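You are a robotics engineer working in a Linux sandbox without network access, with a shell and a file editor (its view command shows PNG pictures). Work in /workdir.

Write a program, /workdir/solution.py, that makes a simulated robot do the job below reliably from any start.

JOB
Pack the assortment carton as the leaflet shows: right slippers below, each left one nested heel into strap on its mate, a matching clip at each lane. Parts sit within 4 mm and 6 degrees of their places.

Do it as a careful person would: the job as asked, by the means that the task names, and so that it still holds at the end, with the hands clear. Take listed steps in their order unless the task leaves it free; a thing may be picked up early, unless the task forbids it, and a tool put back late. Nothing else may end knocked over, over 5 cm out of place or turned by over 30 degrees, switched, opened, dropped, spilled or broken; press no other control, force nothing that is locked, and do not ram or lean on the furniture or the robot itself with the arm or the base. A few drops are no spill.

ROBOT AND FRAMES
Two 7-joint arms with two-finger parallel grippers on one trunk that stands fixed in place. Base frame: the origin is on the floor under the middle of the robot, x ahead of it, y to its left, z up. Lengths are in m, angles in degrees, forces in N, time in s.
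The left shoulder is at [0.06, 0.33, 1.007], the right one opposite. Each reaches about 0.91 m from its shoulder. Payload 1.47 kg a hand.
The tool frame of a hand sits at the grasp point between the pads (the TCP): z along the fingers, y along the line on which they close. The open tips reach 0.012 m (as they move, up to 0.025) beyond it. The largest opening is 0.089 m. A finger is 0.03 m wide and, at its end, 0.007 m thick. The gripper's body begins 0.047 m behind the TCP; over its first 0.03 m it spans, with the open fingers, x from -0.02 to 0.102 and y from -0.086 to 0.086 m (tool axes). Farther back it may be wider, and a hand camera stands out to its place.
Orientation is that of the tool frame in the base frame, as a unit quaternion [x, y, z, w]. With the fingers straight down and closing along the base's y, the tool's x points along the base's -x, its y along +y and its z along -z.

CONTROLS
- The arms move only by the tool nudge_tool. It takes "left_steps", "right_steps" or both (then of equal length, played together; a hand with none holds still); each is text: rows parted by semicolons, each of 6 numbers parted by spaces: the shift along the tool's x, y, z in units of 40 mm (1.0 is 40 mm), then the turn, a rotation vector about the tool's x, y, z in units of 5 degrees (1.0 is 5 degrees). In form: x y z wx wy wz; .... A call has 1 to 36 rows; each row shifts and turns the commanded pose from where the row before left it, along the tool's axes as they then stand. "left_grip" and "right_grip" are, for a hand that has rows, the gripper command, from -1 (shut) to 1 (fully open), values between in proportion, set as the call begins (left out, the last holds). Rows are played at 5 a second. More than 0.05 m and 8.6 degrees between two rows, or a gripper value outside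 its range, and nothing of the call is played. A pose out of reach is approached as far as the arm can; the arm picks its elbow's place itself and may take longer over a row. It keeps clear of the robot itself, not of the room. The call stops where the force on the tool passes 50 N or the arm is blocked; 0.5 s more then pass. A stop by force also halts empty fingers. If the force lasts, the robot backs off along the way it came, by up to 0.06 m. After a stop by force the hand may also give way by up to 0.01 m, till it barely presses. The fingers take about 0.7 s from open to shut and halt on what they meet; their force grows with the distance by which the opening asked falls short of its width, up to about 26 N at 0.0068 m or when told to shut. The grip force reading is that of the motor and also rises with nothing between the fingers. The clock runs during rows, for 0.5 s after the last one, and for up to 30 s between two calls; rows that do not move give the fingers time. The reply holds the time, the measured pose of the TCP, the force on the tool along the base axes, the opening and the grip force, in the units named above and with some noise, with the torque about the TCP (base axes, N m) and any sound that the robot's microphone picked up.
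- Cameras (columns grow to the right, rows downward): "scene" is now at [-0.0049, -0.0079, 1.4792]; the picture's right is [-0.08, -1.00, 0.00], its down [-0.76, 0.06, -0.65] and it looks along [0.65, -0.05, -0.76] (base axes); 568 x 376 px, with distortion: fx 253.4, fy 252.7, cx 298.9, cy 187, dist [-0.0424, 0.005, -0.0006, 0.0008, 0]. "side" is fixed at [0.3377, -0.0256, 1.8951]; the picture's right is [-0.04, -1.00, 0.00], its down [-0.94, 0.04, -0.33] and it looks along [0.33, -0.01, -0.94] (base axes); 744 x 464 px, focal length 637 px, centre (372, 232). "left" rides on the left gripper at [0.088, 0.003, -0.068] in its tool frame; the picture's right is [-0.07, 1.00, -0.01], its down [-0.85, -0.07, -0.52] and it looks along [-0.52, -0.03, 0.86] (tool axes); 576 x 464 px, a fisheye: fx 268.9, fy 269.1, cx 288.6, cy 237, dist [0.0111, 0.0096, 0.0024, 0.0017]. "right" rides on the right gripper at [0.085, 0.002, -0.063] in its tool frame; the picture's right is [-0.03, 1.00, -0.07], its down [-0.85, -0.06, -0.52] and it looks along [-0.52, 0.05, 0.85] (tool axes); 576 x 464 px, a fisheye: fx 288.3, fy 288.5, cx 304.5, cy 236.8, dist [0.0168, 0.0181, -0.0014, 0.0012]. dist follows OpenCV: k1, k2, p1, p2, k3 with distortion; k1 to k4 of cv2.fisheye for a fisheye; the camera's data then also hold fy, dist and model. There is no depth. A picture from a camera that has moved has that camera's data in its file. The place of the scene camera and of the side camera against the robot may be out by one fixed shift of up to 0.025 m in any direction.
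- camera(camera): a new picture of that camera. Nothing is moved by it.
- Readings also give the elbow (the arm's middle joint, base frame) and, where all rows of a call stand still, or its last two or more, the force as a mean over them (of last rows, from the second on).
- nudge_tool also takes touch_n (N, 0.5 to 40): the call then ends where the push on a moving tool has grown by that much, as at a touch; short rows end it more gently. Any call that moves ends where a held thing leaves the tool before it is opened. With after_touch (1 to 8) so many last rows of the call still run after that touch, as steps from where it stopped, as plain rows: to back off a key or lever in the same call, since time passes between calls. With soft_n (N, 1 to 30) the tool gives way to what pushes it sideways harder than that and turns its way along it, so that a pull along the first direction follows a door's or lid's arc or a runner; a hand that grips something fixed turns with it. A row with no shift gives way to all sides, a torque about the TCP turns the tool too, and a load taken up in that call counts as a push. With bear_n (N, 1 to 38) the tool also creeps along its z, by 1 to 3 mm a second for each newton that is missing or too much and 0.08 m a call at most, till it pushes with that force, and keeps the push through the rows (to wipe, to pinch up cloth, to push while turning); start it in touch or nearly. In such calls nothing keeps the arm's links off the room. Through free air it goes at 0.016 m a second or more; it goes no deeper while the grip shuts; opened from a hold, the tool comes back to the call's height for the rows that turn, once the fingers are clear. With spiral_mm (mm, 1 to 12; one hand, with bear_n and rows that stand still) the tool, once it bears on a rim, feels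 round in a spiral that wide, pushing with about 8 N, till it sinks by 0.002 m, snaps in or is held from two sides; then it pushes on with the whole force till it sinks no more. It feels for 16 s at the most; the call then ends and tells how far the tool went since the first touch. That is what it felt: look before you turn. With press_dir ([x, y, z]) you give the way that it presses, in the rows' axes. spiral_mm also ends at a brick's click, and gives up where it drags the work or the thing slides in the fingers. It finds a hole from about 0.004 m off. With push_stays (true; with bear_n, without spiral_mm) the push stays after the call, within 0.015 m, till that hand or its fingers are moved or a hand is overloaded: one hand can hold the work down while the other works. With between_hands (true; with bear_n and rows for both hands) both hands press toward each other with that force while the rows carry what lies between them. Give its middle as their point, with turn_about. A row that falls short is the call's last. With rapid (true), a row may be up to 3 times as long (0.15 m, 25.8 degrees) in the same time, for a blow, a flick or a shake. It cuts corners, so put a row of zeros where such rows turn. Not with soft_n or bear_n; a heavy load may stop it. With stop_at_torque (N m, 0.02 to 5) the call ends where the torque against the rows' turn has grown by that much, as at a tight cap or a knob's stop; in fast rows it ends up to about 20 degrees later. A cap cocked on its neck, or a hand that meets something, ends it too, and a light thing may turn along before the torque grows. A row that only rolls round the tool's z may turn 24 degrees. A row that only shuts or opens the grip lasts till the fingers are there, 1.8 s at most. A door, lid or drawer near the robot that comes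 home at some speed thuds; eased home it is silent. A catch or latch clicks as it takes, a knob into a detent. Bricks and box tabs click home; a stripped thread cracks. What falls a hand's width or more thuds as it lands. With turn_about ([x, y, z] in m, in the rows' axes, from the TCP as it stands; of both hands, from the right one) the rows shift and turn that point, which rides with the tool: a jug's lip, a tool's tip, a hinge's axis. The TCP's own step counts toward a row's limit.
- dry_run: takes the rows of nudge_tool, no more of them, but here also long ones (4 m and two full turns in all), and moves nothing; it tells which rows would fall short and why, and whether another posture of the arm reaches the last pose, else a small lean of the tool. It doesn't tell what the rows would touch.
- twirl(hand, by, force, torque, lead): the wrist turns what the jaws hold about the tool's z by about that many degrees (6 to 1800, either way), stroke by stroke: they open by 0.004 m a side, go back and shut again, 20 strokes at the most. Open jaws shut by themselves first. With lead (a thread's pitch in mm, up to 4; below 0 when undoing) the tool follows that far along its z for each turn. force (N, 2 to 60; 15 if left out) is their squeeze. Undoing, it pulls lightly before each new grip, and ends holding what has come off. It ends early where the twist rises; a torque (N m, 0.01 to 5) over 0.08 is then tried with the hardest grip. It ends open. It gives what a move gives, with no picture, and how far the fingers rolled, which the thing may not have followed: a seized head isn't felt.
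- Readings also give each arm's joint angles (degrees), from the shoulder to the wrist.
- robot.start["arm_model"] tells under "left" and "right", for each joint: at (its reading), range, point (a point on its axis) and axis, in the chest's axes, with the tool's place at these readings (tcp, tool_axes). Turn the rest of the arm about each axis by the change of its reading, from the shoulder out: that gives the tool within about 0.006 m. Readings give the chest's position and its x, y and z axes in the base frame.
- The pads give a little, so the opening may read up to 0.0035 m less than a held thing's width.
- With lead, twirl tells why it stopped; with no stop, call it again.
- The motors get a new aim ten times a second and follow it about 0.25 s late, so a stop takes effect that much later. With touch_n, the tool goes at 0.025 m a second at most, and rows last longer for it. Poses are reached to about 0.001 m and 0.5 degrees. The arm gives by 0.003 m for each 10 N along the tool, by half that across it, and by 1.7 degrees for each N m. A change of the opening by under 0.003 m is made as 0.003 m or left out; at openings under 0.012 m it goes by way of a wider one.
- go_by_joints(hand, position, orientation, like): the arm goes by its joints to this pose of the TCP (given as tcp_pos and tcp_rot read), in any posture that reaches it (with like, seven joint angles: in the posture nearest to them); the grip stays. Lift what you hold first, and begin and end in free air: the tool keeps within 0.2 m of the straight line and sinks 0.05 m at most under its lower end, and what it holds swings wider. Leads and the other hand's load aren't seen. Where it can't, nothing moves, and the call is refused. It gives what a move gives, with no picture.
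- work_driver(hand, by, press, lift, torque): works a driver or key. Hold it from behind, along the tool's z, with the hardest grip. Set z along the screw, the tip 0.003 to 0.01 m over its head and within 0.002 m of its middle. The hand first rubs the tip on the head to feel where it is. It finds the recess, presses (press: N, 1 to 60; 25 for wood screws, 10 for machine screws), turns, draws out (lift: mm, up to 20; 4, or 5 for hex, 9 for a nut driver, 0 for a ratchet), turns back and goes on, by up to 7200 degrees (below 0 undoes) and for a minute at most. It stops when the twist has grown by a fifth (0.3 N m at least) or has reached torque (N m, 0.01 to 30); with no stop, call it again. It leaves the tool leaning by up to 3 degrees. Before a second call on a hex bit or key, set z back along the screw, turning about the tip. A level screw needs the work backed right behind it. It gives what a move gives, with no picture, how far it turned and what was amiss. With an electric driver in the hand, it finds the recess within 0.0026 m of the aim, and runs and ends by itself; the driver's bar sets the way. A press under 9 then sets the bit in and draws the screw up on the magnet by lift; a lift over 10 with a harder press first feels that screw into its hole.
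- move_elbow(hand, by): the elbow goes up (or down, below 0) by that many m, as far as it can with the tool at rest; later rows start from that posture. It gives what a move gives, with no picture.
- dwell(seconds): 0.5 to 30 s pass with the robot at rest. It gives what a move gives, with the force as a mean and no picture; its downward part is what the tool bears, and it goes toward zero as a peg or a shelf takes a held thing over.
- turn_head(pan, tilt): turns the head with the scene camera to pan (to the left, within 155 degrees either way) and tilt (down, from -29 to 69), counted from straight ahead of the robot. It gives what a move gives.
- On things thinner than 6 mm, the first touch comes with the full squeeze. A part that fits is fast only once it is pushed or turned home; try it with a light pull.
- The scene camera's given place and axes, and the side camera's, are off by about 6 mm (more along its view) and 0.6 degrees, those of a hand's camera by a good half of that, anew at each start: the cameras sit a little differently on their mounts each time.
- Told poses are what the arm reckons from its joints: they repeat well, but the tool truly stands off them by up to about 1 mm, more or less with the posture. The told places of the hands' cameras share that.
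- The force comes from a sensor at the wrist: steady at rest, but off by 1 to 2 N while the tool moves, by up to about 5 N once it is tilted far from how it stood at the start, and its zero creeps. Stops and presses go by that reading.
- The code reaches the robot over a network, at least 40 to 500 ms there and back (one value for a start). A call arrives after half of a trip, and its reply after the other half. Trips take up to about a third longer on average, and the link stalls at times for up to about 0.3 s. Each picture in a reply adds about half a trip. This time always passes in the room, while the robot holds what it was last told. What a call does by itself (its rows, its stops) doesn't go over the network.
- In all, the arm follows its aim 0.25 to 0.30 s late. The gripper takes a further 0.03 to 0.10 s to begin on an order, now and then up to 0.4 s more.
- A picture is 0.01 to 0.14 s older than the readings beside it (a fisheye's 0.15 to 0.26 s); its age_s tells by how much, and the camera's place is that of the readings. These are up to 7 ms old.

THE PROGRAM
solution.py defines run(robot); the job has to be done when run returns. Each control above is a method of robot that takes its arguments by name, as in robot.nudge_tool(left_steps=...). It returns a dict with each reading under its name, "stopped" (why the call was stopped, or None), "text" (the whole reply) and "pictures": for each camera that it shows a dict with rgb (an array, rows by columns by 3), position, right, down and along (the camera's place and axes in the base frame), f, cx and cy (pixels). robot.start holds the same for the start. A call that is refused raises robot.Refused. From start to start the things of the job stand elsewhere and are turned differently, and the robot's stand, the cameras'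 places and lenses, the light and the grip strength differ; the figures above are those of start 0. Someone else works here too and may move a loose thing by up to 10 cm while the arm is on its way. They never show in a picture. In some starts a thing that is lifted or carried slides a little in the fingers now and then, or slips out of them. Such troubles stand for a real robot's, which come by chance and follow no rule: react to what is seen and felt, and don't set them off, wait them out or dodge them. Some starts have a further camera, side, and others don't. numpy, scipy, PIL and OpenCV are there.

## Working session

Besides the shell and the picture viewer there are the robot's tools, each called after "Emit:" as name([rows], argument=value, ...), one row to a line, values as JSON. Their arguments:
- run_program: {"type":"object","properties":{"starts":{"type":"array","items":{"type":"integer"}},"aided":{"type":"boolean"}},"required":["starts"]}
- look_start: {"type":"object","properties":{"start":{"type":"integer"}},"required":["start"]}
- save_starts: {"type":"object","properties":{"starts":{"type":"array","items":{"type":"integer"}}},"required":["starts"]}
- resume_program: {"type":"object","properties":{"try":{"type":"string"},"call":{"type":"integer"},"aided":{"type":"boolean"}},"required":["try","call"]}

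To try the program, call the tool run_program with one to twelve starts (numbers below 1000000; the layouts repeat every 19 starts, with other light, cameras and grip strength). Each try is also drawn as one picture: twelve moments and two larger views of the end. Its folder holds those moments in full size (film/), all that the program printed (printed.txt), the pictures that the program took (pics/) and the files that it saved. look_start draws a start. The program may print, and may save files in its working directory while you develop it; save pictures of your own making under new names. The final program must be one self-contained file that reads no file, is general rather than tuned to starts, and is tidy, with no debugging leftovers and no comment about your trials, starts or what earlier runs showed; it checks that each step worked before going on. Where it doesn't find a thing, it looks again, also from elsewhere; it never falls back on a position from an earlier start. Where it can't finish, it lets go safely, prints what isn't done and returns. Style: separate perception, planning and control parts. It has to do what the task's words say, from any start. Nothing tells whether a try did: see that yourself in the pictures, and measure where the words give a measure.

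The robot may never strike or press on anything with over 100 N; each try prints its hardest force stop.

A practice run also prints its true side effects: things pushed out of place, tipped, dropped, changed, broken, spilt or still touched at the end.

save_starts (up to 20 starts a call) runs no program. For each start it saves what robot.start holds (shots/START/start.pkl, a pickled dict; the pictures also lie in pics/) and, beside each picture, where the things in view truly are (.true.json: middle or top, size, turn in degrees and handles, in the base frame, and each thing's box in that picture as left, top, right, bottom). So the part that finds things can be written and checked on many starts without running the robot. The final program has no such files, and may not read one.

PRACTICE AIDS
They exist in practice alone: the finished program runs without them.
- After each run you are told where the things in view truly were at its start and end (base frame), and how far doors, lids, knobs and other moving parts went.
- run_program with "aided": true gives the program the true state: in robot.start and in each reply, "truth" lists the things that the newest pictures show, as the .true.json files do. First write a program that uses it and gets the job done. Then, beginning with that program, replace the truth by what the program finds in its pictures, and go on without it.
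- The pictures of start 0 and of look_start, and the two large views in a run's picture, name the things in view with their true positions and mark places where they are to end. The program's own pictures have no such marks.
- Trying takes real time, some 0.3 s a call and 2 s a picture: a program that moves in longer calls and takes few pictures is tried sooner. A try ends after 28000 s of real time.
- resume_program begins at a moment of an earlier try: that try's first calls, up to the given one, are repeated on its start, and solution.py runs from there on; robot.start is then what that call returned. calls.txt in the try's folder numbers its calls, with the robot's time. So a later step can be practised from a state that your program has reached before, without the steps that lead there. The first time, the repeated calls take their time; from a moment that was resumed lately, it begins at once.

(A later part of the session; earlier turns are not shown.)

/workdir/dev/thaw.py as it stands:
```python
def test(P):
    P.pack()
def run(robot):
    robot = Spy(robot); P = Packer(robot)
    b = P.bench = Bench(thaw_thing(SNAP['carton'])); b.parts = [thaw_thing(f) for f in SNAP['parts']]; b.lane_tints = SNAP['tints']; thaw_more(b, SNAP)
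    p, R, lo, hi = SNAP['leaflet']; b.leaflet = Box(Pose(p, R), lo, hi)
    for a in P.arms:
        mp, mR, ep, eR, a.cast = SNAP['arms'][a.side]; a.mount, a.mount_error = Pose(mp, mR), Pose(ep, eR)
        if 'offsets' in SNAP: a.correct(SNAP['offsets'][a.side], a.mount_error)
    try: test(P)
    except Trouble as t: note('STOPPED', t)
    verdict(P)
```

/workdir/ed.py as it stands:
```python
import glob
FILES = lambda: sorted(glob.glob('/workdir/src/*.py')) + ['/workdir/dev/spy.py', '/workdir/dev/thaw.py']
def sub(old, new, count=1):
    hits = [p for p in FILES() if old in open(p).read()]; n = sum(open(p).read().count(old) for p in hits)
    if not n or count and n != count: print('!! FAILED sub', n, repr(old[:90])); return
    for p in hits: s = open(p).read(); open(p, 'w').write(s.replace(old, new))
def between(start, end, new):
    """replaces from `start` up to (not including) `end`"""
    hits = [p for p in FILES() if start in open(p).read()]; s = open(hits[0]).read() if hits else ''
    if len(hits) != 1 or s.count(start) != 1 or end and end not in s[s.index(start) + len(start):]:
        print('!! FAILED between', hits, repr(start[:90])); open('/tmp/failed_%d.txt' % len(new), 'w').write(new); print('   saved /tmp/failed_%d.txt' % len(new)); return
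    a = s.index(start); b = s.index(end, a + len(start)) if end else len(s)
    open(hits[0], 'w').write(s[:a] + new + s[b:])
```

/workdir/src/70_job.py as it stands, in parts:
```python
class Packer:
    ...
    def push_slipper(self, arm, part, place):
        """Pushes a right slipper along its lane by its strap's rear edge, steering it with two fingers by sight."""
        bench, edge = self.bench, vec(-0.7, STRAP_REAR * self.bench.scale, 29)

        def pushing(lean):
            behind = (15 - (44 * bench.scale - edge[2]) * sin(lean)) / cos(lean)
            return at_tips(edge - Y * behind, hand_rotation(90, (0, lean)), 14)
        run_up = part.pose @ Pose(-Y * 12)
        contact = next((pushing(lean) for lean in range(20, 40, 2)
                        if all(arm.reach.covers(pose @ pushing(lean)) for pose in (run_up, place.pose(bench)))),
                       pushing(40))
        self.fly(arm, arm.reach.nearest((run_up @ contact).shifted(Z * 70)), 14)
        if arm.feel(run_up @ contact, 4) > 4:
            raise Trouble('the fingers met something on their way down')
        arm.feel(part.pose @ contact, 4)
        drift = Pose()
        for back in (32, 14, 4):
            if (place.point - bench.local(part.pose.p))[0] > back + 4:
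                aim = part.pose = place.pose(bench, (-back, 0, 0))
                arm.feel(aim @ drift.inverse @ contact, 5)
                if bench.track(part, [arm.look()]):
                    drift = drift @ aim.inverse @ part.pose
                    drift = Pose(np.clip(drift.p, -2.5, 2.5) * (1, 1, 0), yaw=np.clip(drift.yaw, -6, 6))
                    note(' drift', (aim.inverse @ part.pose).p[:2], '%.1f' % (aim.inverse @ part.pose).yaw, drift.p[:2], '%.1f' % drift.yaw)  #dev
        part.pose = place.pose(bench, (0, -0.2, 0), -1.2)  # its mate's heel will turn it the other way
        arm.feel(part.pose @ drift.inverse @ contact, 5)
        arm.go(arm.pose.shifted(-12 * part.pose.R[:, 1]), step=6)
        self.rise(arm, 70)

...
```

```bash
cd /workdir && cat src/40_plan.py
```

```text
# ======================================================================================================
# Planning
# ======================================================================================================

SLIPPER_OFFSET = 32.8  # from the carton's middle, along the lane
SPRING_BACK = vec(1.2, 1.0, 0)  # how a left slipper shifts in the carton as its squeezed strap is let go
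MOST_LEAN = 66  # of a hand, off the vertical
NEATLY, WELL_ENOUGH, AS_ASKED, ROUGHLY = (2.3, 3.5), (3.2, 5), (4, 6), (14, 14)  # tolerances: distance and angle


class Place:
    """Where a part belongs, in the carton's frame."""

    def __init__(self, name, shape, lane, point, yaw):
        self.name, self.shape, self.lane = name, shape, lane
        self.point, self.yaw = vec(*point), yaw

    def pose(self, bench, offset=(0, 0, 0), yaw=0):
        return bench.carton.pose @ Pose((self.point + offset) * bench.scale, yaw=self.yaw + yaw)

    def takes(self, part):
        return part.shape is self.shape and part.lane == self.lane

    def error(self, bench, part):
        """How far the part is from this place, and by what angle it is turned."""
        wanted = part.moved(self.pose(bench))
        angle = min(angle_of(wanted.pose.R.T @ part.pose.R @ turn(Z * yaw)) for yaw in (0, part.shape.period))
        return np.linalg.norm(part.middle - wanted.middle), angle

    def holds(self, bench, part, tolerance):
        return self.takes(part) and np.all(np.less(self.error(bench, part), tolerance))

    def filled(self, bench, tolerance):
        return any(self.holds(bench, part, tolerance) for part in bench.parts)


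def packing_list():
    """The leaflet's steps, in their order. Lanes count from the left."""
    end, wall = CARTON_SIZE[0] / 2 - WALL - END_PIECE_SIZE[1] / 2, (WALL - CARTON_SIZE[0]) / 2
    ends = [Place(f'{name} end piece', END_PIECE, None, (k * end, 0, FLOOR), -90 * k)
            for name, k in (('far', 1), ('near', -1))]
    dividers = [Place(f'{name} divider', DIVIDER, None, (0, k * LANE_PITCH, FLOOR), 0)
                for name, k in (('right', -1), ('middle', 0), ('left', 1))]
    rights, lefts, clips = [], [], []
    for lane in range(4):
        y, label = (1.5 - lane) * LANE_PITCH, f'of lane {lane + 1}'
        rights.append(Place(f'right slipper {label}', RIGHT_SLIPPER, lane, (SLIPPER_OFFSET, y, FLOOR), -90))
        lefts.append(Place(f'left slipper {label}', LEFT_SLIPPER, lane, (-SLIPPER_OFFSET, y, NEST), 90))
        clips.append(Place(f'clip {label}', CLIP, lane, (wall, y, CLIP_SEAT), 90))
    return ends + dividers + rights + lefts + clips


class Reach:
    """What one arm can reach."""

    def __init__(self, sign):
        self.shoulder = vec(60, 330 * sign, 1007)

    def azimuth(self, point):
        return bearing(point - self.shoulder)

    def outward(self, point):
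        return unit((point - self.shoulder) * (1, 1, 0))

    def slack(self, pose):
        """How much farther the arm could stretch with its TCP at this pose."""
        wrist = (pose((0, 0, -247)) - self.shoulder) @ pose.R
        return 649 - np.hypot(wrist[2], np.hypot(*wrist[:2]) - 76)

    def twist(self, pose):
        """How far the hand's camera side is turned from pointing away from the shoulder."""
        return wrap(heading_and_lean(pose.R)[0] - self.azimuth(pose.p))

    def posture(self, pose):
        """With the elbow up: how far the wrist would be from the shoulder, and how far it would be bent and rolled."""
        fingers, forearm = pose.R[:, 2], self.outward(pose.p)
        for _ in range(2):
            wrist = pose((0, 0, -247)) - 76 * unit(forearm - fingers * (forearm @ fingers)) - self.shoulder
            length, side = np.linalg.norm(wrist), toward(bearing(wrist) + 90)
            forearm = turn(side * (12.8 + arccos((351 ** 2 + length ** 2 - 298 ** 2) / (702 * length)))) @ unit(wrist)
        return length, 90 - arccos(fingers @ turn(side * 90) @ forearm), abs(bearing(forearm @ pose.R))

    def cramped(self, pose):
        """Whether the arm would be folded too far, or the wrist straight or at its stop."""
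        length, bend, roll = self.posture(pose)
        return length < 330 or bend < 5 or roll > 165

    def covers(self, pose, slack=6):
        return (self.slack(pose) > slack and pose.tilt > 180 - MOST_LEAN and abs(self.twist(pose)) < 142
                and not self.cramped(pose))

    def strain(self, pose):
        _, bend, roll = self.posture(pose)
        return (max(0, abs(self.twist(pose)) - 90) / 10 + max(0, 20 - self.slack(pose)) / 4
                + max(0, 25 - bend) * (roll > 120))

    def eased(self, pose):
        """The pose, leaning outward by a few degrees if the arm can't quite reach it."""
        for _ in range(12):
            if self.slack(pose) > 3:
                break
            pose = pose.turned(np.cross(self.outward(pose.p), Z) / 2)
        return pose

    def nearest(self, pose):
        """The pose, drawn toward the shoulder as far as is needed."""
        for _ in range(150):
            if self.slack(pose) > 4:
                break
            pose = pose.shifted(-2 * self.outward(pose.p))
        return pose


Grasp = collections.namedtuple('Grasp', 'local lean entry width shut cost')
Grasp.__doc__ = """A way to hold a part: the hand's pose in the part's frame, and the openings at which the fingers
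enter, touch and hold."""

Span = collections.namedtuple('Span', 'middle floor entry width shut')
STRAP_SPAN = Span(STRAP_MIDDLE, FOOTBED - 1, 62, 52, 40.5)  # from the strap's rear edge to its front edge
TOE_SPAN = Span(39, 1.5, 86, 76.5, 63)                      # from the strap's rear edge to the toe

SLIPPER_PINCHES = ((X, (0, 12, 9), 60, 50), (X, (0, -52, 9), 50, 40), (X, (0, 48, 9), 56, 46),
                   (Z, (0, -50, 8.5), 17, 9), (Z, (0, 18, 21), 42, 31))
PINCHES = {  # the line along which the fingers close, the point between them, where they touch and hold
    END_PIECE: [(Z, (along, 0, 23), 46, 0) for along in (0, -45, 45, -95, 95, -125, 125)],
    DIVIDER: [(Z, (along, 0, 28.5), 57, 0) for along in (0, -45, 45, -85, 85, -110, 110)],
    RIGHT_SLIPPER: SLIPPER_PINCHES,
    LEFT_SLIPPER: SLIPPER_PINCHES,
    CLIP: ((X, (0, 0, 20.5), 32, 0), (X, (0, 0, 6), 32, 0), (Y, (0, 0, 12.5), 10, 0), (Z, (0, 0, 12.5), 25, 0))}


def plate_grasps(part):
    """Across the thickness of an end piece, a divider or a clip, leaning along its length."""
    _, width, height = part.shape.size * part.scale
    for heading, lean in itertools.product((0, 180), range(0, 31 if part.shape is END_PIECE else 51, 5)):
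        rise = 15 * sin(lean)
        if part.shape is END_PIECE:
            options = [(along, height - depth, lean + abs(along) + 28 - depth)
                       for along in (0, -25, 25) for depth in (28, 23, 18)]
        elif part.shape is DIVIDER:
            options = [(along + 5, height - depth, abs(lean - 20) - along + 25 - depth)
                       for along in (0, -20, -40) for depth in (25, 20)]
        else:
            options = [(rise * 0.6 - back, max(height - depth, 4 + rise), lean + 2 * (15 - depth + back))
                       for depth in (15, 10) for back in (0, 8)]
        for along, level, cost in options:
            local = Pose(yaw=heading) @ at_tips(vec(along, 0, level), hand_rotation(0, (lean, 0)), width)
            yield Grasp(local, lean, max(width + 9, 15), width, 0, cost)


def lengthwise_grasp(part, span, heading, lean, pitch, skew=0, inset=11):
    """Along a slipper, leaning sideways.

    The strap is soft and slopes: it takes a moderate squeeze, by fingers that are pitched toward the heel.
    """
    middle, floor, entry, width, shut = vec(*span) * part.scale
    slant = -1 if part.shape is RIGHT_SLIPPER else 1
    R = turn(Z * (slant + skew)) @ turn(-X * pitch) @ turn(Z * heading) @ hand_rotation(0, (lean, 0))
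    tips = vec(inset * min(1, lean / 25) * cos(heading), middle - 0.15 * pitch,
               floor + 15 * sin(lean) + entry / 2 * abs(sin(pitch)))
    cost = lean + (13 - pitch) ** 2 / 4 + abs(skew) - inset + 11
    return Grasp(at_tips(tips, R, width - 4), lean, min(entry + 0.9 * abs(skew), WIDE), width, shut, cost)


def grasps_for(part, span=STRAP_SPAN, pitches=(13, 10, 7)):
    if part.shape in SLIPPERS:
        return [lengthwise_grasp(part, span, *way) for way in itertools.product((0, 180), range(0, 46, 5), pitches)]
    return list(plate_grasps(part))


def pinches_for(bench, part):
    """Grasps from all sides that are open to a hand, however the part lies."""
    play = 12 if part.shape in SLIPPERS else 8
    floor = bench.table + FLOOR * (bench.area_of(part) == 0) + min(1, part.shape.size.min() / 2 - 1.4)
    asides = (0, 7, -7, 11, -11, 13.5, -13.5) if part.shape is CLIP else (0,)
    for (axis, point, width, shut), angle, sign, aside in itertools.product(
            PINCHES[part.shape], range(0, 360, 15), (-1, 1), asides):
        fingers = turn(axis * angle) @ np.roll(axis, 1)
        R = np.c_[np.cross(sign * axis, fingers), sign * axis, fingers]
        slopes, tips, width = part.pose.R[2] @ R, vec(*point) * part.scale + aside * R[:, 0], width * part.scale
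        lean = arccos(-slopes[2])
        if lean < MOST_LEAN:
            room = (part.pose(tips)[2] - abs(slopes[:2]) @ (15, width / 2 + 10) - floor) / cos(lean)
            for depth in {min(room, most) for most in (8, 3) if room > -1}:
                local = at_tips(tips + depth * fingers, R, width)
                if hand_gap(part.pose @ local, width + play, part.boxes()) > 0:
                    cost = lean / 2 + abs(aside) + 2 * (8 - depth) + np.hypot(*point[:2]) / 5
                    yield Grasp(local, lean, width + play, width, shut * part.scale, cost)


@functools.lru_cache
def hand_balls(opening):
    """The middles and radii of balls that fill the hand, its camera and the wrist, in the tool's frame."""
    balls, others = [], [Box(Pose(), (32, -25, -110), (104, 25, -46)), Box(Pose(), (-42, -42, -240), (42, 42, -130))]
    for box in hand_boxes(Pose(), opening) + others:
        axes = [np.linspace(a, b, min(8, int((b - a) / 5) + 2)) for a, b in zip(box.low, box.high)]
        middles = box.pose(list(itertools.product(*axes)))
        balls.append((middles, -box.distance(middles)))
    return [np.concatenate(part) for part in zip(*balls)]


def hand_gap(hand, opening, boxes, ceiling=np.inf):
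    """The gap between the hand and the nearest of the boxes, all of which are well below the ceiling."""
    middles, radii = hand_balls(round(opening))
    middles = hand(middles)
    low = middles[:, 2] < ceiling
    return min([(box.distance(middles[low]) - radii[low]).min(initial=99) for box in boxes], default=99)


def clearance(bench, hand, opening, *but):
    """The gap between the hand and whatever is nearest, leaving out the things named."""
    near = [box for box in bench.boxes(*but) + bench.fixtures if box.distance(hand.p) < 220]
    table = Box(Pose(), (0, -2000, 0), (2000, 2000, bench.table))
    return min(hand_gap(hand, opening, [table, bench.leaflet]), hand_gap(hand, opening, near, bench.table + 125))


def between_tips(hand, opening, boxes):
    """Whether one of the boxes stands between the fingertips."""
    left, right = hand([[(x, side * opening / 2, finger_reach(opening)) for x in (-15, 15)] for side in (-1, 1)])
    return any(box.hides(corner, right, -0.5).any() for box in boxes for corner in left)


def clear_grasps(bench, part, grasps, least_gap=0):
    return [grasp for grasp in grasps if clearance(bench, part.pose @ grasp.local, grasp.entry, part) > least_gap]


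def hand_cost(bench, arm, hand, opening, part):
    """How awkward it is for the arm to have its hand at this pose."""
    gap = clearance(bench, hand, opening, part) if arm.reach.covers(hand) else -np.inf
    astride = part.shape is CLIP and opening < CLIP_SIZE[2]
    if gap < -3 or not astride and between_tips(hand, opening, bench.walls(part)):
        return np.inf
    failures = sum(np.linalg.norm(pose.p - hand.p) < 4 and angle_of(pose.R.T @ hand.R) < 7 for pose in bench.blocked)
    return arm.reach.strain(hand) + 15 * max(0, 3 - gap) + 40 * max(0, -gap) + 40 * failures


Carry = collections.namedtuple('Carry', 'cost arm grasp goal onward', defaults=[None])


def best_carry(bench, arms, part, grasps, goals, lift=75, start=None, limit=np.inf):
    """The best way for an arm to take the part to one of the goals, or None.

    A goal is a cost and a pose in the carton's frame. The part is taken where it is, or else at `start`.
    """
    best, goals = None, sorted(goals, key=lambda goal: goal[0])
    for arm, grasp in sorted(itertools.product(arms, grasps), key=lambda way: way[1].cost):
        if not goals or grasp.cost + goals[0][0] >= limit:
            break
        taking = grasp.cost + hand_cost(bench, arm, (start or part.pose) @ grasp.local, grasp.entry, part)
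        for cost, goal in goals:
            if taking + cost >= limit:
                break
            hand = bench.carton.pose @ goal @ grasp.local
            if arm.reach.covers(hand.shifted(Z * lift), 4):
                total = taking + cost + hand_cost(bench, arm, hand, grasp.entry, part)
                if total < limit:
                    best, limit = Carry(total, arm, grasp, goal), total
    return best


def toe_up(pose, angle):
    """A slipper's pose, tipped about its heel."""
    return pose.turned(pose.R[:, 0] * angle, pose(-Y * 70))


def landings(place, scale):
    """The poses at which the hand may let go of the part for this place; the rest of the way it is pushed."""
    def pose(x, yaw=0):
        return Pose(vec(x, *place.point[1:]) * scale, yaw=place.yaw + yaw)
    if place.shape is END_PIECE:
        return [(abs(place.point[0] - x) / 5 + (abs(place.yaw + skew) > 90), pose(x, skew))
                for x in range(-55, 40, 15) for skew in (-25, 25)]
    if place.shape is RIGHT_SLIPPER:
        return [(cost + angle, toe_up(pose(x), angle)) for cost, x in ((0, -20), (2, -30), (6, -38))
                for angle in (0, 4, 8)]
    return [(0, pose(place.point[0], yaw)) for yaw in range(0, 360, place.shape.period)]


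def clip_route(bench, clip, goal):
    """A clip goes round the carton and low along the top of its wall, so that it can't fall in among the slippers."""
    side, height = bench.area_of(clip), bench.table + goal.p[2] + CLIP_SIZE[2] + 7
    corner = Pose((goal.p[0], side * (CARTON_SIZE[1] * bench.scale / 2 + 12), 0), goal.R)
    route = [clip.pose] + [bench.carton.pose @ pose for pose in [corner] * abs(side) + [goal]]
    return [pose.shifted(Z * (height - pose.p[2])) for pose in route]


def seats(bench, part, place):
    """The goal for a part that is nearly in its place. A right slipper is only brought in line with it."""
    yaw = part.shape.period * round(wrap(part.pose.yaw - place.pose(bench).yaw) / part.shape.period)
    along = min(0, (bench.local(part.pose.p) - place.point)[0]) * (part.shape is RIGHT_SLIPPER)
    aside = -0.7 * SPRING_BACK[1] * (part.shape is LEFT_SLIPPER)
    return [(0, bench.carton.pose.inverse @ place.pose(bench, (along, aside, 0), yaw))]


def in_line(bench, part, place):
    """Whether the part stands on the carton's floor, turned as it should be and off its place only lengthwise."""
    _, aside, above = bench.local(part.pose.p) - place.point
    return abs(aside) < 12 and abs(above) < 4 and place.error(bench, part)[1] < 15


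def wants_pull(bench, part, place):
    """Whether a right slipper is too far along its lane for a push to steer it into its place."""
    along, aside, _ = bench.local(part.pose.p) - place.point
    only_short = along < 0 and abs(aside) < 1.5 and place.error(bench, part)[1] < 3
    return part.shape is RIGHT_SLIPPER and in_line(bench, part, place) and along > -25 and not only_short


def wants_push(bench, part, place):
    """Whether a push along the carton is what the part needs."""
    steerable = abs(bench.local(part.pose.p) - place.point)[1] < 6.5 and place.error(bench, part)[1] < 8.5
    return in_line(bench, part, place) and (part.shape is END_PIECE or part.shape is RIGHT_SLIPPER and steerable)


def sole_gap(bench, part, pose, others):
    """The gap between a slipper's sole at this pose and the other things."""
    rim = pose(part.shape.plan[0][::3] * (1, 1, 0.2) * bench.scale)
    sole = np.concatenate([rim * (1 - t) + rim.mean(0) * t for t in (0, 0.4, 0.8)])
    return min([box.distance(sole).min() for other in others if other is not part for box in other.boxes()], default=99)


def resting_places(bench, part):
    """Where a slipper can wait for another grip: across the tops of two dividers."""
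    goals, slippers = [], [other for other in bench.parts if other.shape in SLIPPERS and not bench.area_of(other)]
    for x, side, yaw, skew in itertools.product((-60, -25, 5, 25), (-1, 1), (0, 180), (0, -20, 20)):
        centre = vec(x, side * LANE_PITCH / 2, FLOOR + DIVIDER_SIZE[2]) * bench.scale
        goal = Pose(centre, yaw=yaw + skew) @ Pose(-6 * Y)
        if sole_gap(bench, part, bench.carton.pose @ goal, slippers) > 5:
            goals.append((abs(skew) / 2 + (x + 60) / 20, goal))
    return goals


def direct_carry(bench, arms, part, place, start=None):
    """Only a nearly upright hand has room to lay a slipper into its lane."""
    grasps = [grasp for grasp in grasps_for(part) if grasp.lean <= 15 or part.shape not in SLIPPERS]
    limit = 50 if part.shape in SLIPPERS else 100 if part.shape is CLIP else np.inf
    return best_carry(bench, arms, part, grasps, landings(place, bench.scale), start=start, limit=limit)


def staging_carry(bench, arms, part, place):
    """Lays a slipper where it can be taken anew for a direct carry."""
    rests = []
    for cost, goal in resting_places(bench, part):
        onward = direct_carry(bench, arms, part, place, bench.carton.pose @ goal)
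        if onward:
            rests.append((cost + 2 * onward.cost, goal))
    by_strap = [grasp._replace(cost=1.5 * grasp.cost) for grasp in grasps_for(part)]
    return best_carry(bench, arms, part, grasps_for(part, TOE_SPAN) + by_strap, rests, limit=115)


def free_spots(bench, part):
    """A few spots on the table that have room round them and lie well within reach, each with its cost."""
    spots = np.array([spot + by for spot in bench.spots for by in around(25)])
    room = np.min([box.distance(spots + Z * 8) for box in bench.boxes(part) + bench.fixtures], axis=0)
    costs = np.maximum(0, 100 - room) / 2 + abs(bench.local(spots)[:, 0] + 40) / 5
    for _ in range(4):
        best = np.argmin(costs)
        yield costs[best], spots[best]
        costs = costs + 1000 * (np.linalg.norm(spots - spots[best], axis=1) < 60)


def righting_carry(bench, arms, part, least_gap):
    """Takes a part that lies awkwardly to a free spot, and leaves it as nearly upright as the grasp allows."""
    tips = [(150, 90 * X)]
    if part.shape in SLIPPERS:
        tips = [(25, 20 * X), (60, 40 * X), (110, 60 * X), (30, 25 * Y), (70, 50 * Y), (200, 90 * Y)]
    tips = [(0, np.eye(3)), (300, part.pose.R)] + [(cost, turn(sign * tip)) for cost, tip in tips for sign in (-1, 1)]
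    goals, boxes = [], bench.boxes(part) + bench.fixtures
    for (spot_cost, spot), yaw, (cost, tip) in itertools.product(free_spots(bench, part), range(0, 360, 30), tips):
        tipped = part.moved(Pose(R=turn(Z * yaw) @ tip))
        laid = part.moved(tipped.pose.shifted(spot - np.r_[tipped.middle[:2], tipped.lowest]))
        if min(box.distance(laid.spine).min() for box in boxes) > np.median(part.shape.size) / 2 + 8:
            top_away = 40 * laid.pose.R[0, 2] * (part.shape is CLIP)
            unchanged = max(0, 90 - angle_of(laid.pose.R.T @ part.pose.R)) * (cost >= 150)
            goals.append((spot_cost + cost + top_away + unchanged, bench.carton.pose.inverse @ laid.pose))
    grasps = [*pinches_for(bench, part), *grasps_for(part), *grasps_for(part, TOE_SPAN) * (part.shape in SLIPPERS)]
    return best_carry(bench, arms, part, clear_grasps(bench, part, grasps, least_gap), goals, 60)


def press_points(part):
    """Points on top of the part by which it can be drawn along."""
    if part.shape in SLIPPERS and part.pose.tilt < 30:
        return [part.at(0, y, FOOTBED) for y in (-50, -18, 62)] + [part.at(*STRAP[1][3])]
    plumbs = part.spine[np.s_[30:31] if part.shape is CLIP else np.s_[::15], None] + np.outer(range(40, -1, -1), Z)
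    return [plumb[np.argmin(np.maximum(0, np.min([box.distance(plumb) for box in part.boxes()], axis=0)))]
            for plumb in plumbs]


def presses_for(part):
    """Ways to set a corner of the shut fingers on the part, best low down."""
    for point, heading, lean in itertools.product(press_points(part), range(-90, 91, 15), (0, 20, 35, 45, 55, 62)):
        R = turn(Z * heading) @ hand_rotation(0, (lean, 0))
        hand = at_tips(point + Z + R[:, 0] * 15 * (lean > 0), R, 0)
        cost = lean / 2 + abs(heading) / 10 + (point[2] - part.lowest) + np.linalg.norm(point - part.middle) / 10
        cost += 5 * max(0, -4 - hand_gap(hand, 0, part.boxes()))
        yield Grasp(part.pose.inverse @ hand, lean, 0, 0, 0, cost)


def awkwardness(bench, arms, part, grasps, pose):
    """The mean cost of the first few grasps that would be open with the part at this pose."""
    costs = (grasp.cost + hand_cost(bench, arm, pose @ grasp.local, grasp.entry, part)
             for grasp in grasps for arm in arms)
    return np.mean([*itertools.islice((cost for cost in costs if cost < 120), 4), 300, 300, 300, 300][:4])


def raking_carry(bench, arms, part, grasps):
    """Shut fingers press on a part that is hemmed in or far off, and draw it to where these grasps are open."""
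    boxes, grasps, goals = bench.boxes(part) + bench.fixtures, sorted(grasps, key=lambda grasp: grasp.cost), []
    half = np.median(part.shape.size) / 2

    def gaps(thing):
        return np.minimum([box.distance(thing.spine).min() for box in boxes], half)
    for length, way, swing in itertools.product((15, 35, 60, 90), range(0, 360, 30), (0, -25, 25)):
        stages = [part.moved(part.pose.turned(Z * swing * share, part.middle).shifted(length * share * toward(way)))
                  for share in (0.25, 0.5, 0.75, 1)]
        crowding, end = np.max(gaps(part) - np.min([gaps(stage) for stage in stages], axis=0)), stages[-1]
        walled = any(box.hides(part.spine[::15], end.spine[::15], -1).any() for box in bench.walls(part))
        if crowding < 20 and not walled and (not bench.area_of(end) or bench.on_table(end.middle)):
            room = min(box.distance(end.spine).min() for box in bench.boxes(part)) - half
            cost = (awkwardness(bench, arms, part, grasps, end.pose) * (1.4 - min(room, 30) / 75) + 4 * crowding
                    + abs(swing) + length / 10 + abs(bench.local(end.middle)[0] + 20) / 3)
            goals.append((cost, bench.carton.pose.inverse @ end.pose))
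    return best_carry(bench, arms, part, list(presses_for(part)), goals, 0)


def hands_apart(*grasps):
    """Whether two hands can hold a part at once with these grasps."""
    return all(hand_gap(a.local, a.entry, hand_boxes(b.local, b.entry)) > 18 for a, b in itertools.permutations(grasps))


def handover_carry(bench, arms, part, place):
    """One hand takes a lying plate by its edges and holds out its top to the other, which takes it by its faces."""
    best, pinches = None, clear_grasps(bench, part, pinches_for(bench, part))
    for (giver, taker), out, yaw, roll in itertools.product(itertools.permutations(arms), (0, 50), range(0, 360, 15),
                                                            (-45, 45)):
        pose = Pose((620 + out, out * giver.sign, bench.table + 130), turn(Z * yaw) @ turn(X * roll))
        onward = pose.R[1, 2] * taker.sign > 0.45 and direct_carry(bench, [taker], part, place, pose)
        if onward:
            grasps = [grasp for grasp in pinches if hands_apart(grasp, onward.grasp)]
            carry = best_carry(bench, [giver], part, grasps, [(onward.cost, bench.carton.pose.inverse @ pose)], 0,
                               limit=best.cost if best else np.inf)
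            best = carry._replace(onward=onward) if carry else best
    return best
```

```bash
cd /workdir && ./build dev && cat sm && cat dev/finals.py && cat dev/t31.py
```

```text
2384 solution.py
#!/usr/bin/env python
"""short summary of the latest batch (or of batch N [start ...])"""
import glob, sys, re
ds = sorted(glob.glob('/workdir/runs/*')); n = sys.argv[1] if len(sys.argv) > 1 else ds[-1].split('/')[-1][:3]
for d in sorted((d for d in ds if d.split('/')[-1].startswith(n.zfill(3))), key=lambda d: int(d.split('start')[1])):
    if sys.argv[2:] and d.split('start')[1] not in sys.argv[2:]: continue
    try: L = open(d + '/log.txt').read().split('\n')
    except Exception: continue
    bad = []; out = []; step = last = v = ''; slides = 0
    for l in L:
        l = ' '.join(l.split()); w = l.split()
        if '==' in l: step = ''.join(x[:1] for x in w[2:] if x not in ('of', 'lane', 'slipper')).upper()
        m = re.search(r'assumed T\[([^\]]*)\] y(\S+) t(\d+)', l)
        slides += bool(m and (max(abs(float(x)) for x in m[1].split()) > 3.5 or int(m[3]) > 12 or abs(float(m[2])) > 4))
        if 'BAD' in l: bad.append(w[0] + ' ' + ' '.join(w[-3:-1]))
        elif 'VERDICT' in l: v = l.replace('VERDICT ', '')
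        elif any(k in l for k in ('TROUBLE', 'STOP', 'Error', 'NOTE', 'TEXT', 'MISS')) and 'left the tool' not in l and 'heard' not in l:
            t = w[1] if w[1] in ('TEXT', 'MISS') else re.sub(r'stopped in row \d+ \(\w+ hand\): |TROUBLE |the |something |has ', '', l.split(' ', 1)[1])[:22]
            if step + t != last: out.append('%s %s %s' % (l.split('|')[0], step, t))
            else: out[-1] += '+'
            last = step + t
    print('#', d.split('start')[1], v, 'slides', slides, '|', '; '.join(out[:14]), '| BAD ' + '; '.join(bad[:3]) + ' (%d)' % len(bad) if bad else '')
"""final true errors in the true carton frame (from end pieces and dividers)"""
from data import *
import re
R=collections.defaultdict(list)
for d in sorted(sum((glob.glob('/workdir/runs/'+a) for a in sys.argv[1:]),[])):
    run=d.split('/')[-1]; L=open(d+'/log.txt').read()
    if 'packed' not in open(d+'/printed.txt').read(): continue
    V=views_of(run); T={}
    for k in sorted(V)[-4:]:
        for t in V.truth(k): T[t['name'],tuple(np.round(t['centre'][:2],1)) if 'small' not in t['name'] and 'clip' not in t['name'] else 0,round(t['centre'][1]*14) if 'divider' in t['name'] else 0]=t
    T=list(T.values()); b=bench_of(run,10**6)
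    E=[t for t in T if 'piece' in t['name']]; D=[t for t in T if 'divider' in t['name']]
    if len(E)!=2 or len(D)!=3: print(run,'skip',len(E),len(D)); continue
    c=np.mean([t['centre'] for t in E+D],0)*1e3; E.sort(key=lambda t:t['centre'][0])
    yaw=np.mean([bearing(np.subtract(E[1]['centre'],E[0]['centre']))]*3+[wrap(t['yaw'],90) for t in E+D])
    F=Pose((c[0],c[1],E[0]['centre'][2]*1e3-27*b.scale),yaw=yaw)
    for t in T:
        k='right' if 'right-foot' in t['name'] else 'left' if 'left-foot' in t['name'] else 'clip' if 'clip' in t['name'] else None
        if not k: continue
        lane=[i for i,c in enumerate(COL) if c in t['name']][0]
        w=vec({'right':31.4,'left':-31.4,'clip':-138.4}[k],(1.5-lane)*73.4,{'right':27,'left':44,'clip':65}[k])*b.scale
        e=F.inverse(vec(*t['centre'])*1e3)-w; R[k].append((*e,np.linalg.norm(e),wrap(t['yaw']-yaw+90,180),t['tilt'],int(run[9:])*10+lane))
for k,r in R.items():
    r=np.array(r); print(k,len(r),'mean',r[:,:6].mean(0),'sd',r[:,:6].std(0),'min',r[:,:6].min(0),'max',r[:,:6].max(0)); print('  worst d',r[np.argsort(-r[:,3])[:4]][:,[0,1,3,6]].round(1).tolist(),'yaw',r[np.argsort(-abs(r[:,4]))[:5]][:,[4,6]].round(1).tolist())
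"""own final estimate against the truth (own carton frame)"""
from data import *
import re
R=collections.defaultdict(list)
for d in sorted(sum((glob.glob('/workdir/runs/'+a) for a in sys.argv[1:]),[])):
    run=d.split('/')[-1]
    if 'packed' not in open(d+'/printed.txt').read(): continue
    V=views_of(run); T=[t for k in sorted(V)[-4:] for t in V.truth(k)]; b=bench_of(run,10**6)
    for place in packing_list():
        if place.shape not in SLIPPERS: continue
        p=[p for p in b.parts if place.takes(p)][0]; t=true_of(p,T)
        own=(p.pose.p-place.pose(b).p)@b.carton.pose.R; f=p.moved(place.pose(b))
        true=(vec(*t['centre'])*1e3-f.at(0,-1,23))@b.carton.pose.R
        R[KEYS[place.shape],place.lane].append(np.r_[own[:2],wrap(p.pose.yaw-f.pose.yaw),true[:2],wrap(t['yaw']-f.pose.yaw)])
for k,r in R.items():
    r=np.array(r); print(k,len(r),'own',r[:,:3].mean(0),r[:,:3].std(0),'true',r[:,3:].mean(0),r[:,3:].std(0),'diff sd',(r[:,3:]-r[:,:3]).std(0))
```

```bash
cd /workdir/dev && timeout 500 python finals.py '034*' && timeout 300 python t31.py '034*'
```

```text
right 44 mean [ 0.4 -0.3 -0.   1.4  1.3  0. ] sd [1.1 0.9 0.  0.6 1.1 0. ] min [-2.  -2.  -0.   0.4 -0.1  0. ] max [2.9 2.4 0.  3.  4.9 0. ]
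  worst d [[2.9, 0.5, 3.0, 1402.0], [-0.9, 2.4, 2.5, 1500.0], [1.9, -1.2, 2.3, 1471.0], [-0.6, -2.0, 2.1, 1543.0]] yaw [[4.9, 1480.0], [3.1, 1511.0], [3.0, 1460.0], [3.0, 1470.0], [3.0, 1473.0]]
left 44 mean [-0.4  0.2  0.   1.4 -0.7  0. ] sd [1.1 0.9 0.4 0.7 1.1 0.2] min [-2.7 -1.8 -0.7  0.5 -3.1  0. ] max [1.7 3.2 0.5 3.7 1.1 1. ]
  worst d [[-1.9, 3.2, 3.7, 1483.0], [-2.5, 1.1, 2.8, 1502.0], [-2.7, 0.2, 2.7, 1513.0], [-2.4, -1.2, 2.7, 1480.0]] yaw [[-3.1, 1480.0], [-3.1, 1543.0], [-2.9, 1513.0], [-2.1, 1501.0], [-2.1, 1491.0]]
clip 33 mean [-0.4  0.2 -0.2  1.  -0.   0. ] sd [0.5 0.8 0.2 0.4 0.2 0. ] min [-1.7 -1.3 -0.6  0.3 -0.9  0. ] max [0.6 1.9 0.1 1.9 0.2 0. ]
  worst d [[0.1, 1.9, 1.9, 1511.0], [-1.7, 0.3, 1.8, 1500.0], [0.0, 1.6, 1.6, 1530.0], [0.6, 1.4, 1.5, 1510.0]] yaw [[-0.9, 1510.0], [0.2, 1400.0], [0.2, 1402.0], [0.2, 1401.0], [-0.1, 1501.0]]
('right-foot', 0) 11 own [-0.2 -0.3  1.6] [0.8 0.7 1.2] true [-0.  -0.1  1.9] [1.1 0.5 1.5] diff sd [0.6 0.4 0.5]
('right-foot', 1) 11 own [ 0.6 -0.6  1.6] [1.  0.7 0.9] true [ 0.7 -0.4  1.8] [1.2 1.  0.8] diff sd [0.5 0.8 0.3]
('right-foot', 2) 11 own [ 0.5 -0.5  0.8] [0.8 1.1 0.8] true [ 0.6 -0.4  1. ] [1.1 1.4 0.9] diff sd [0.6 0.9 0.6]
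('right-foot', 3) 11 own [-0.4 -0.1  0.3] [0.9 1.1 1.2] true [-0.1 -0.2  0.7] [0.9 1.5 0.9] diff sd [0.5 1.  0.4]
('left-foot', 0) 11 own [ 0.5 -0.4 -0.2] [0.9 0.5 1. ] true [ 0.4 -0.1 -0.3] [1.3 0.5 1.1] diff sd [0.5 0.4 0.3]
('left-foot', 1) 11 own [ 0.3  0.1 -0.8] [1.  0.8 0.9] true [ 0.2 -0.  -1. ] [1.  1.2 0.9] diff sd [0.3 0.6 0.4]
('left-foot', 2) 11 own [ 0.5  0.  -0.4] [1.  1.  0.6] true [ 0.4  0.1 -0.6] [0.9 0.9 0.8] diff sd [0.5 0.6 0.3]
('left-foot', 3) 11 own [ 0.4  0.3 -0.5] [1.1 1.2 1.1] true [ 0.5  0.2 -0.7] [1.2 1.3 1.2] diff sd [0.5 0.8 0.3]
```

```bash
cd /workdir && python - <<'E'
import sys; sys.path.insert(0,'/workdir')
from ed import *
sub("(2.3, 3.5), (3.2, 5), (4, 6)", "(2.3, 3.5), (3, 4.7), (4, 6)")
sub("(0, -0.2, 0), -1.2)", "(0, -0.2, 0), -1.7)")
E
./build dev
```

```text
2384 solution.py
```

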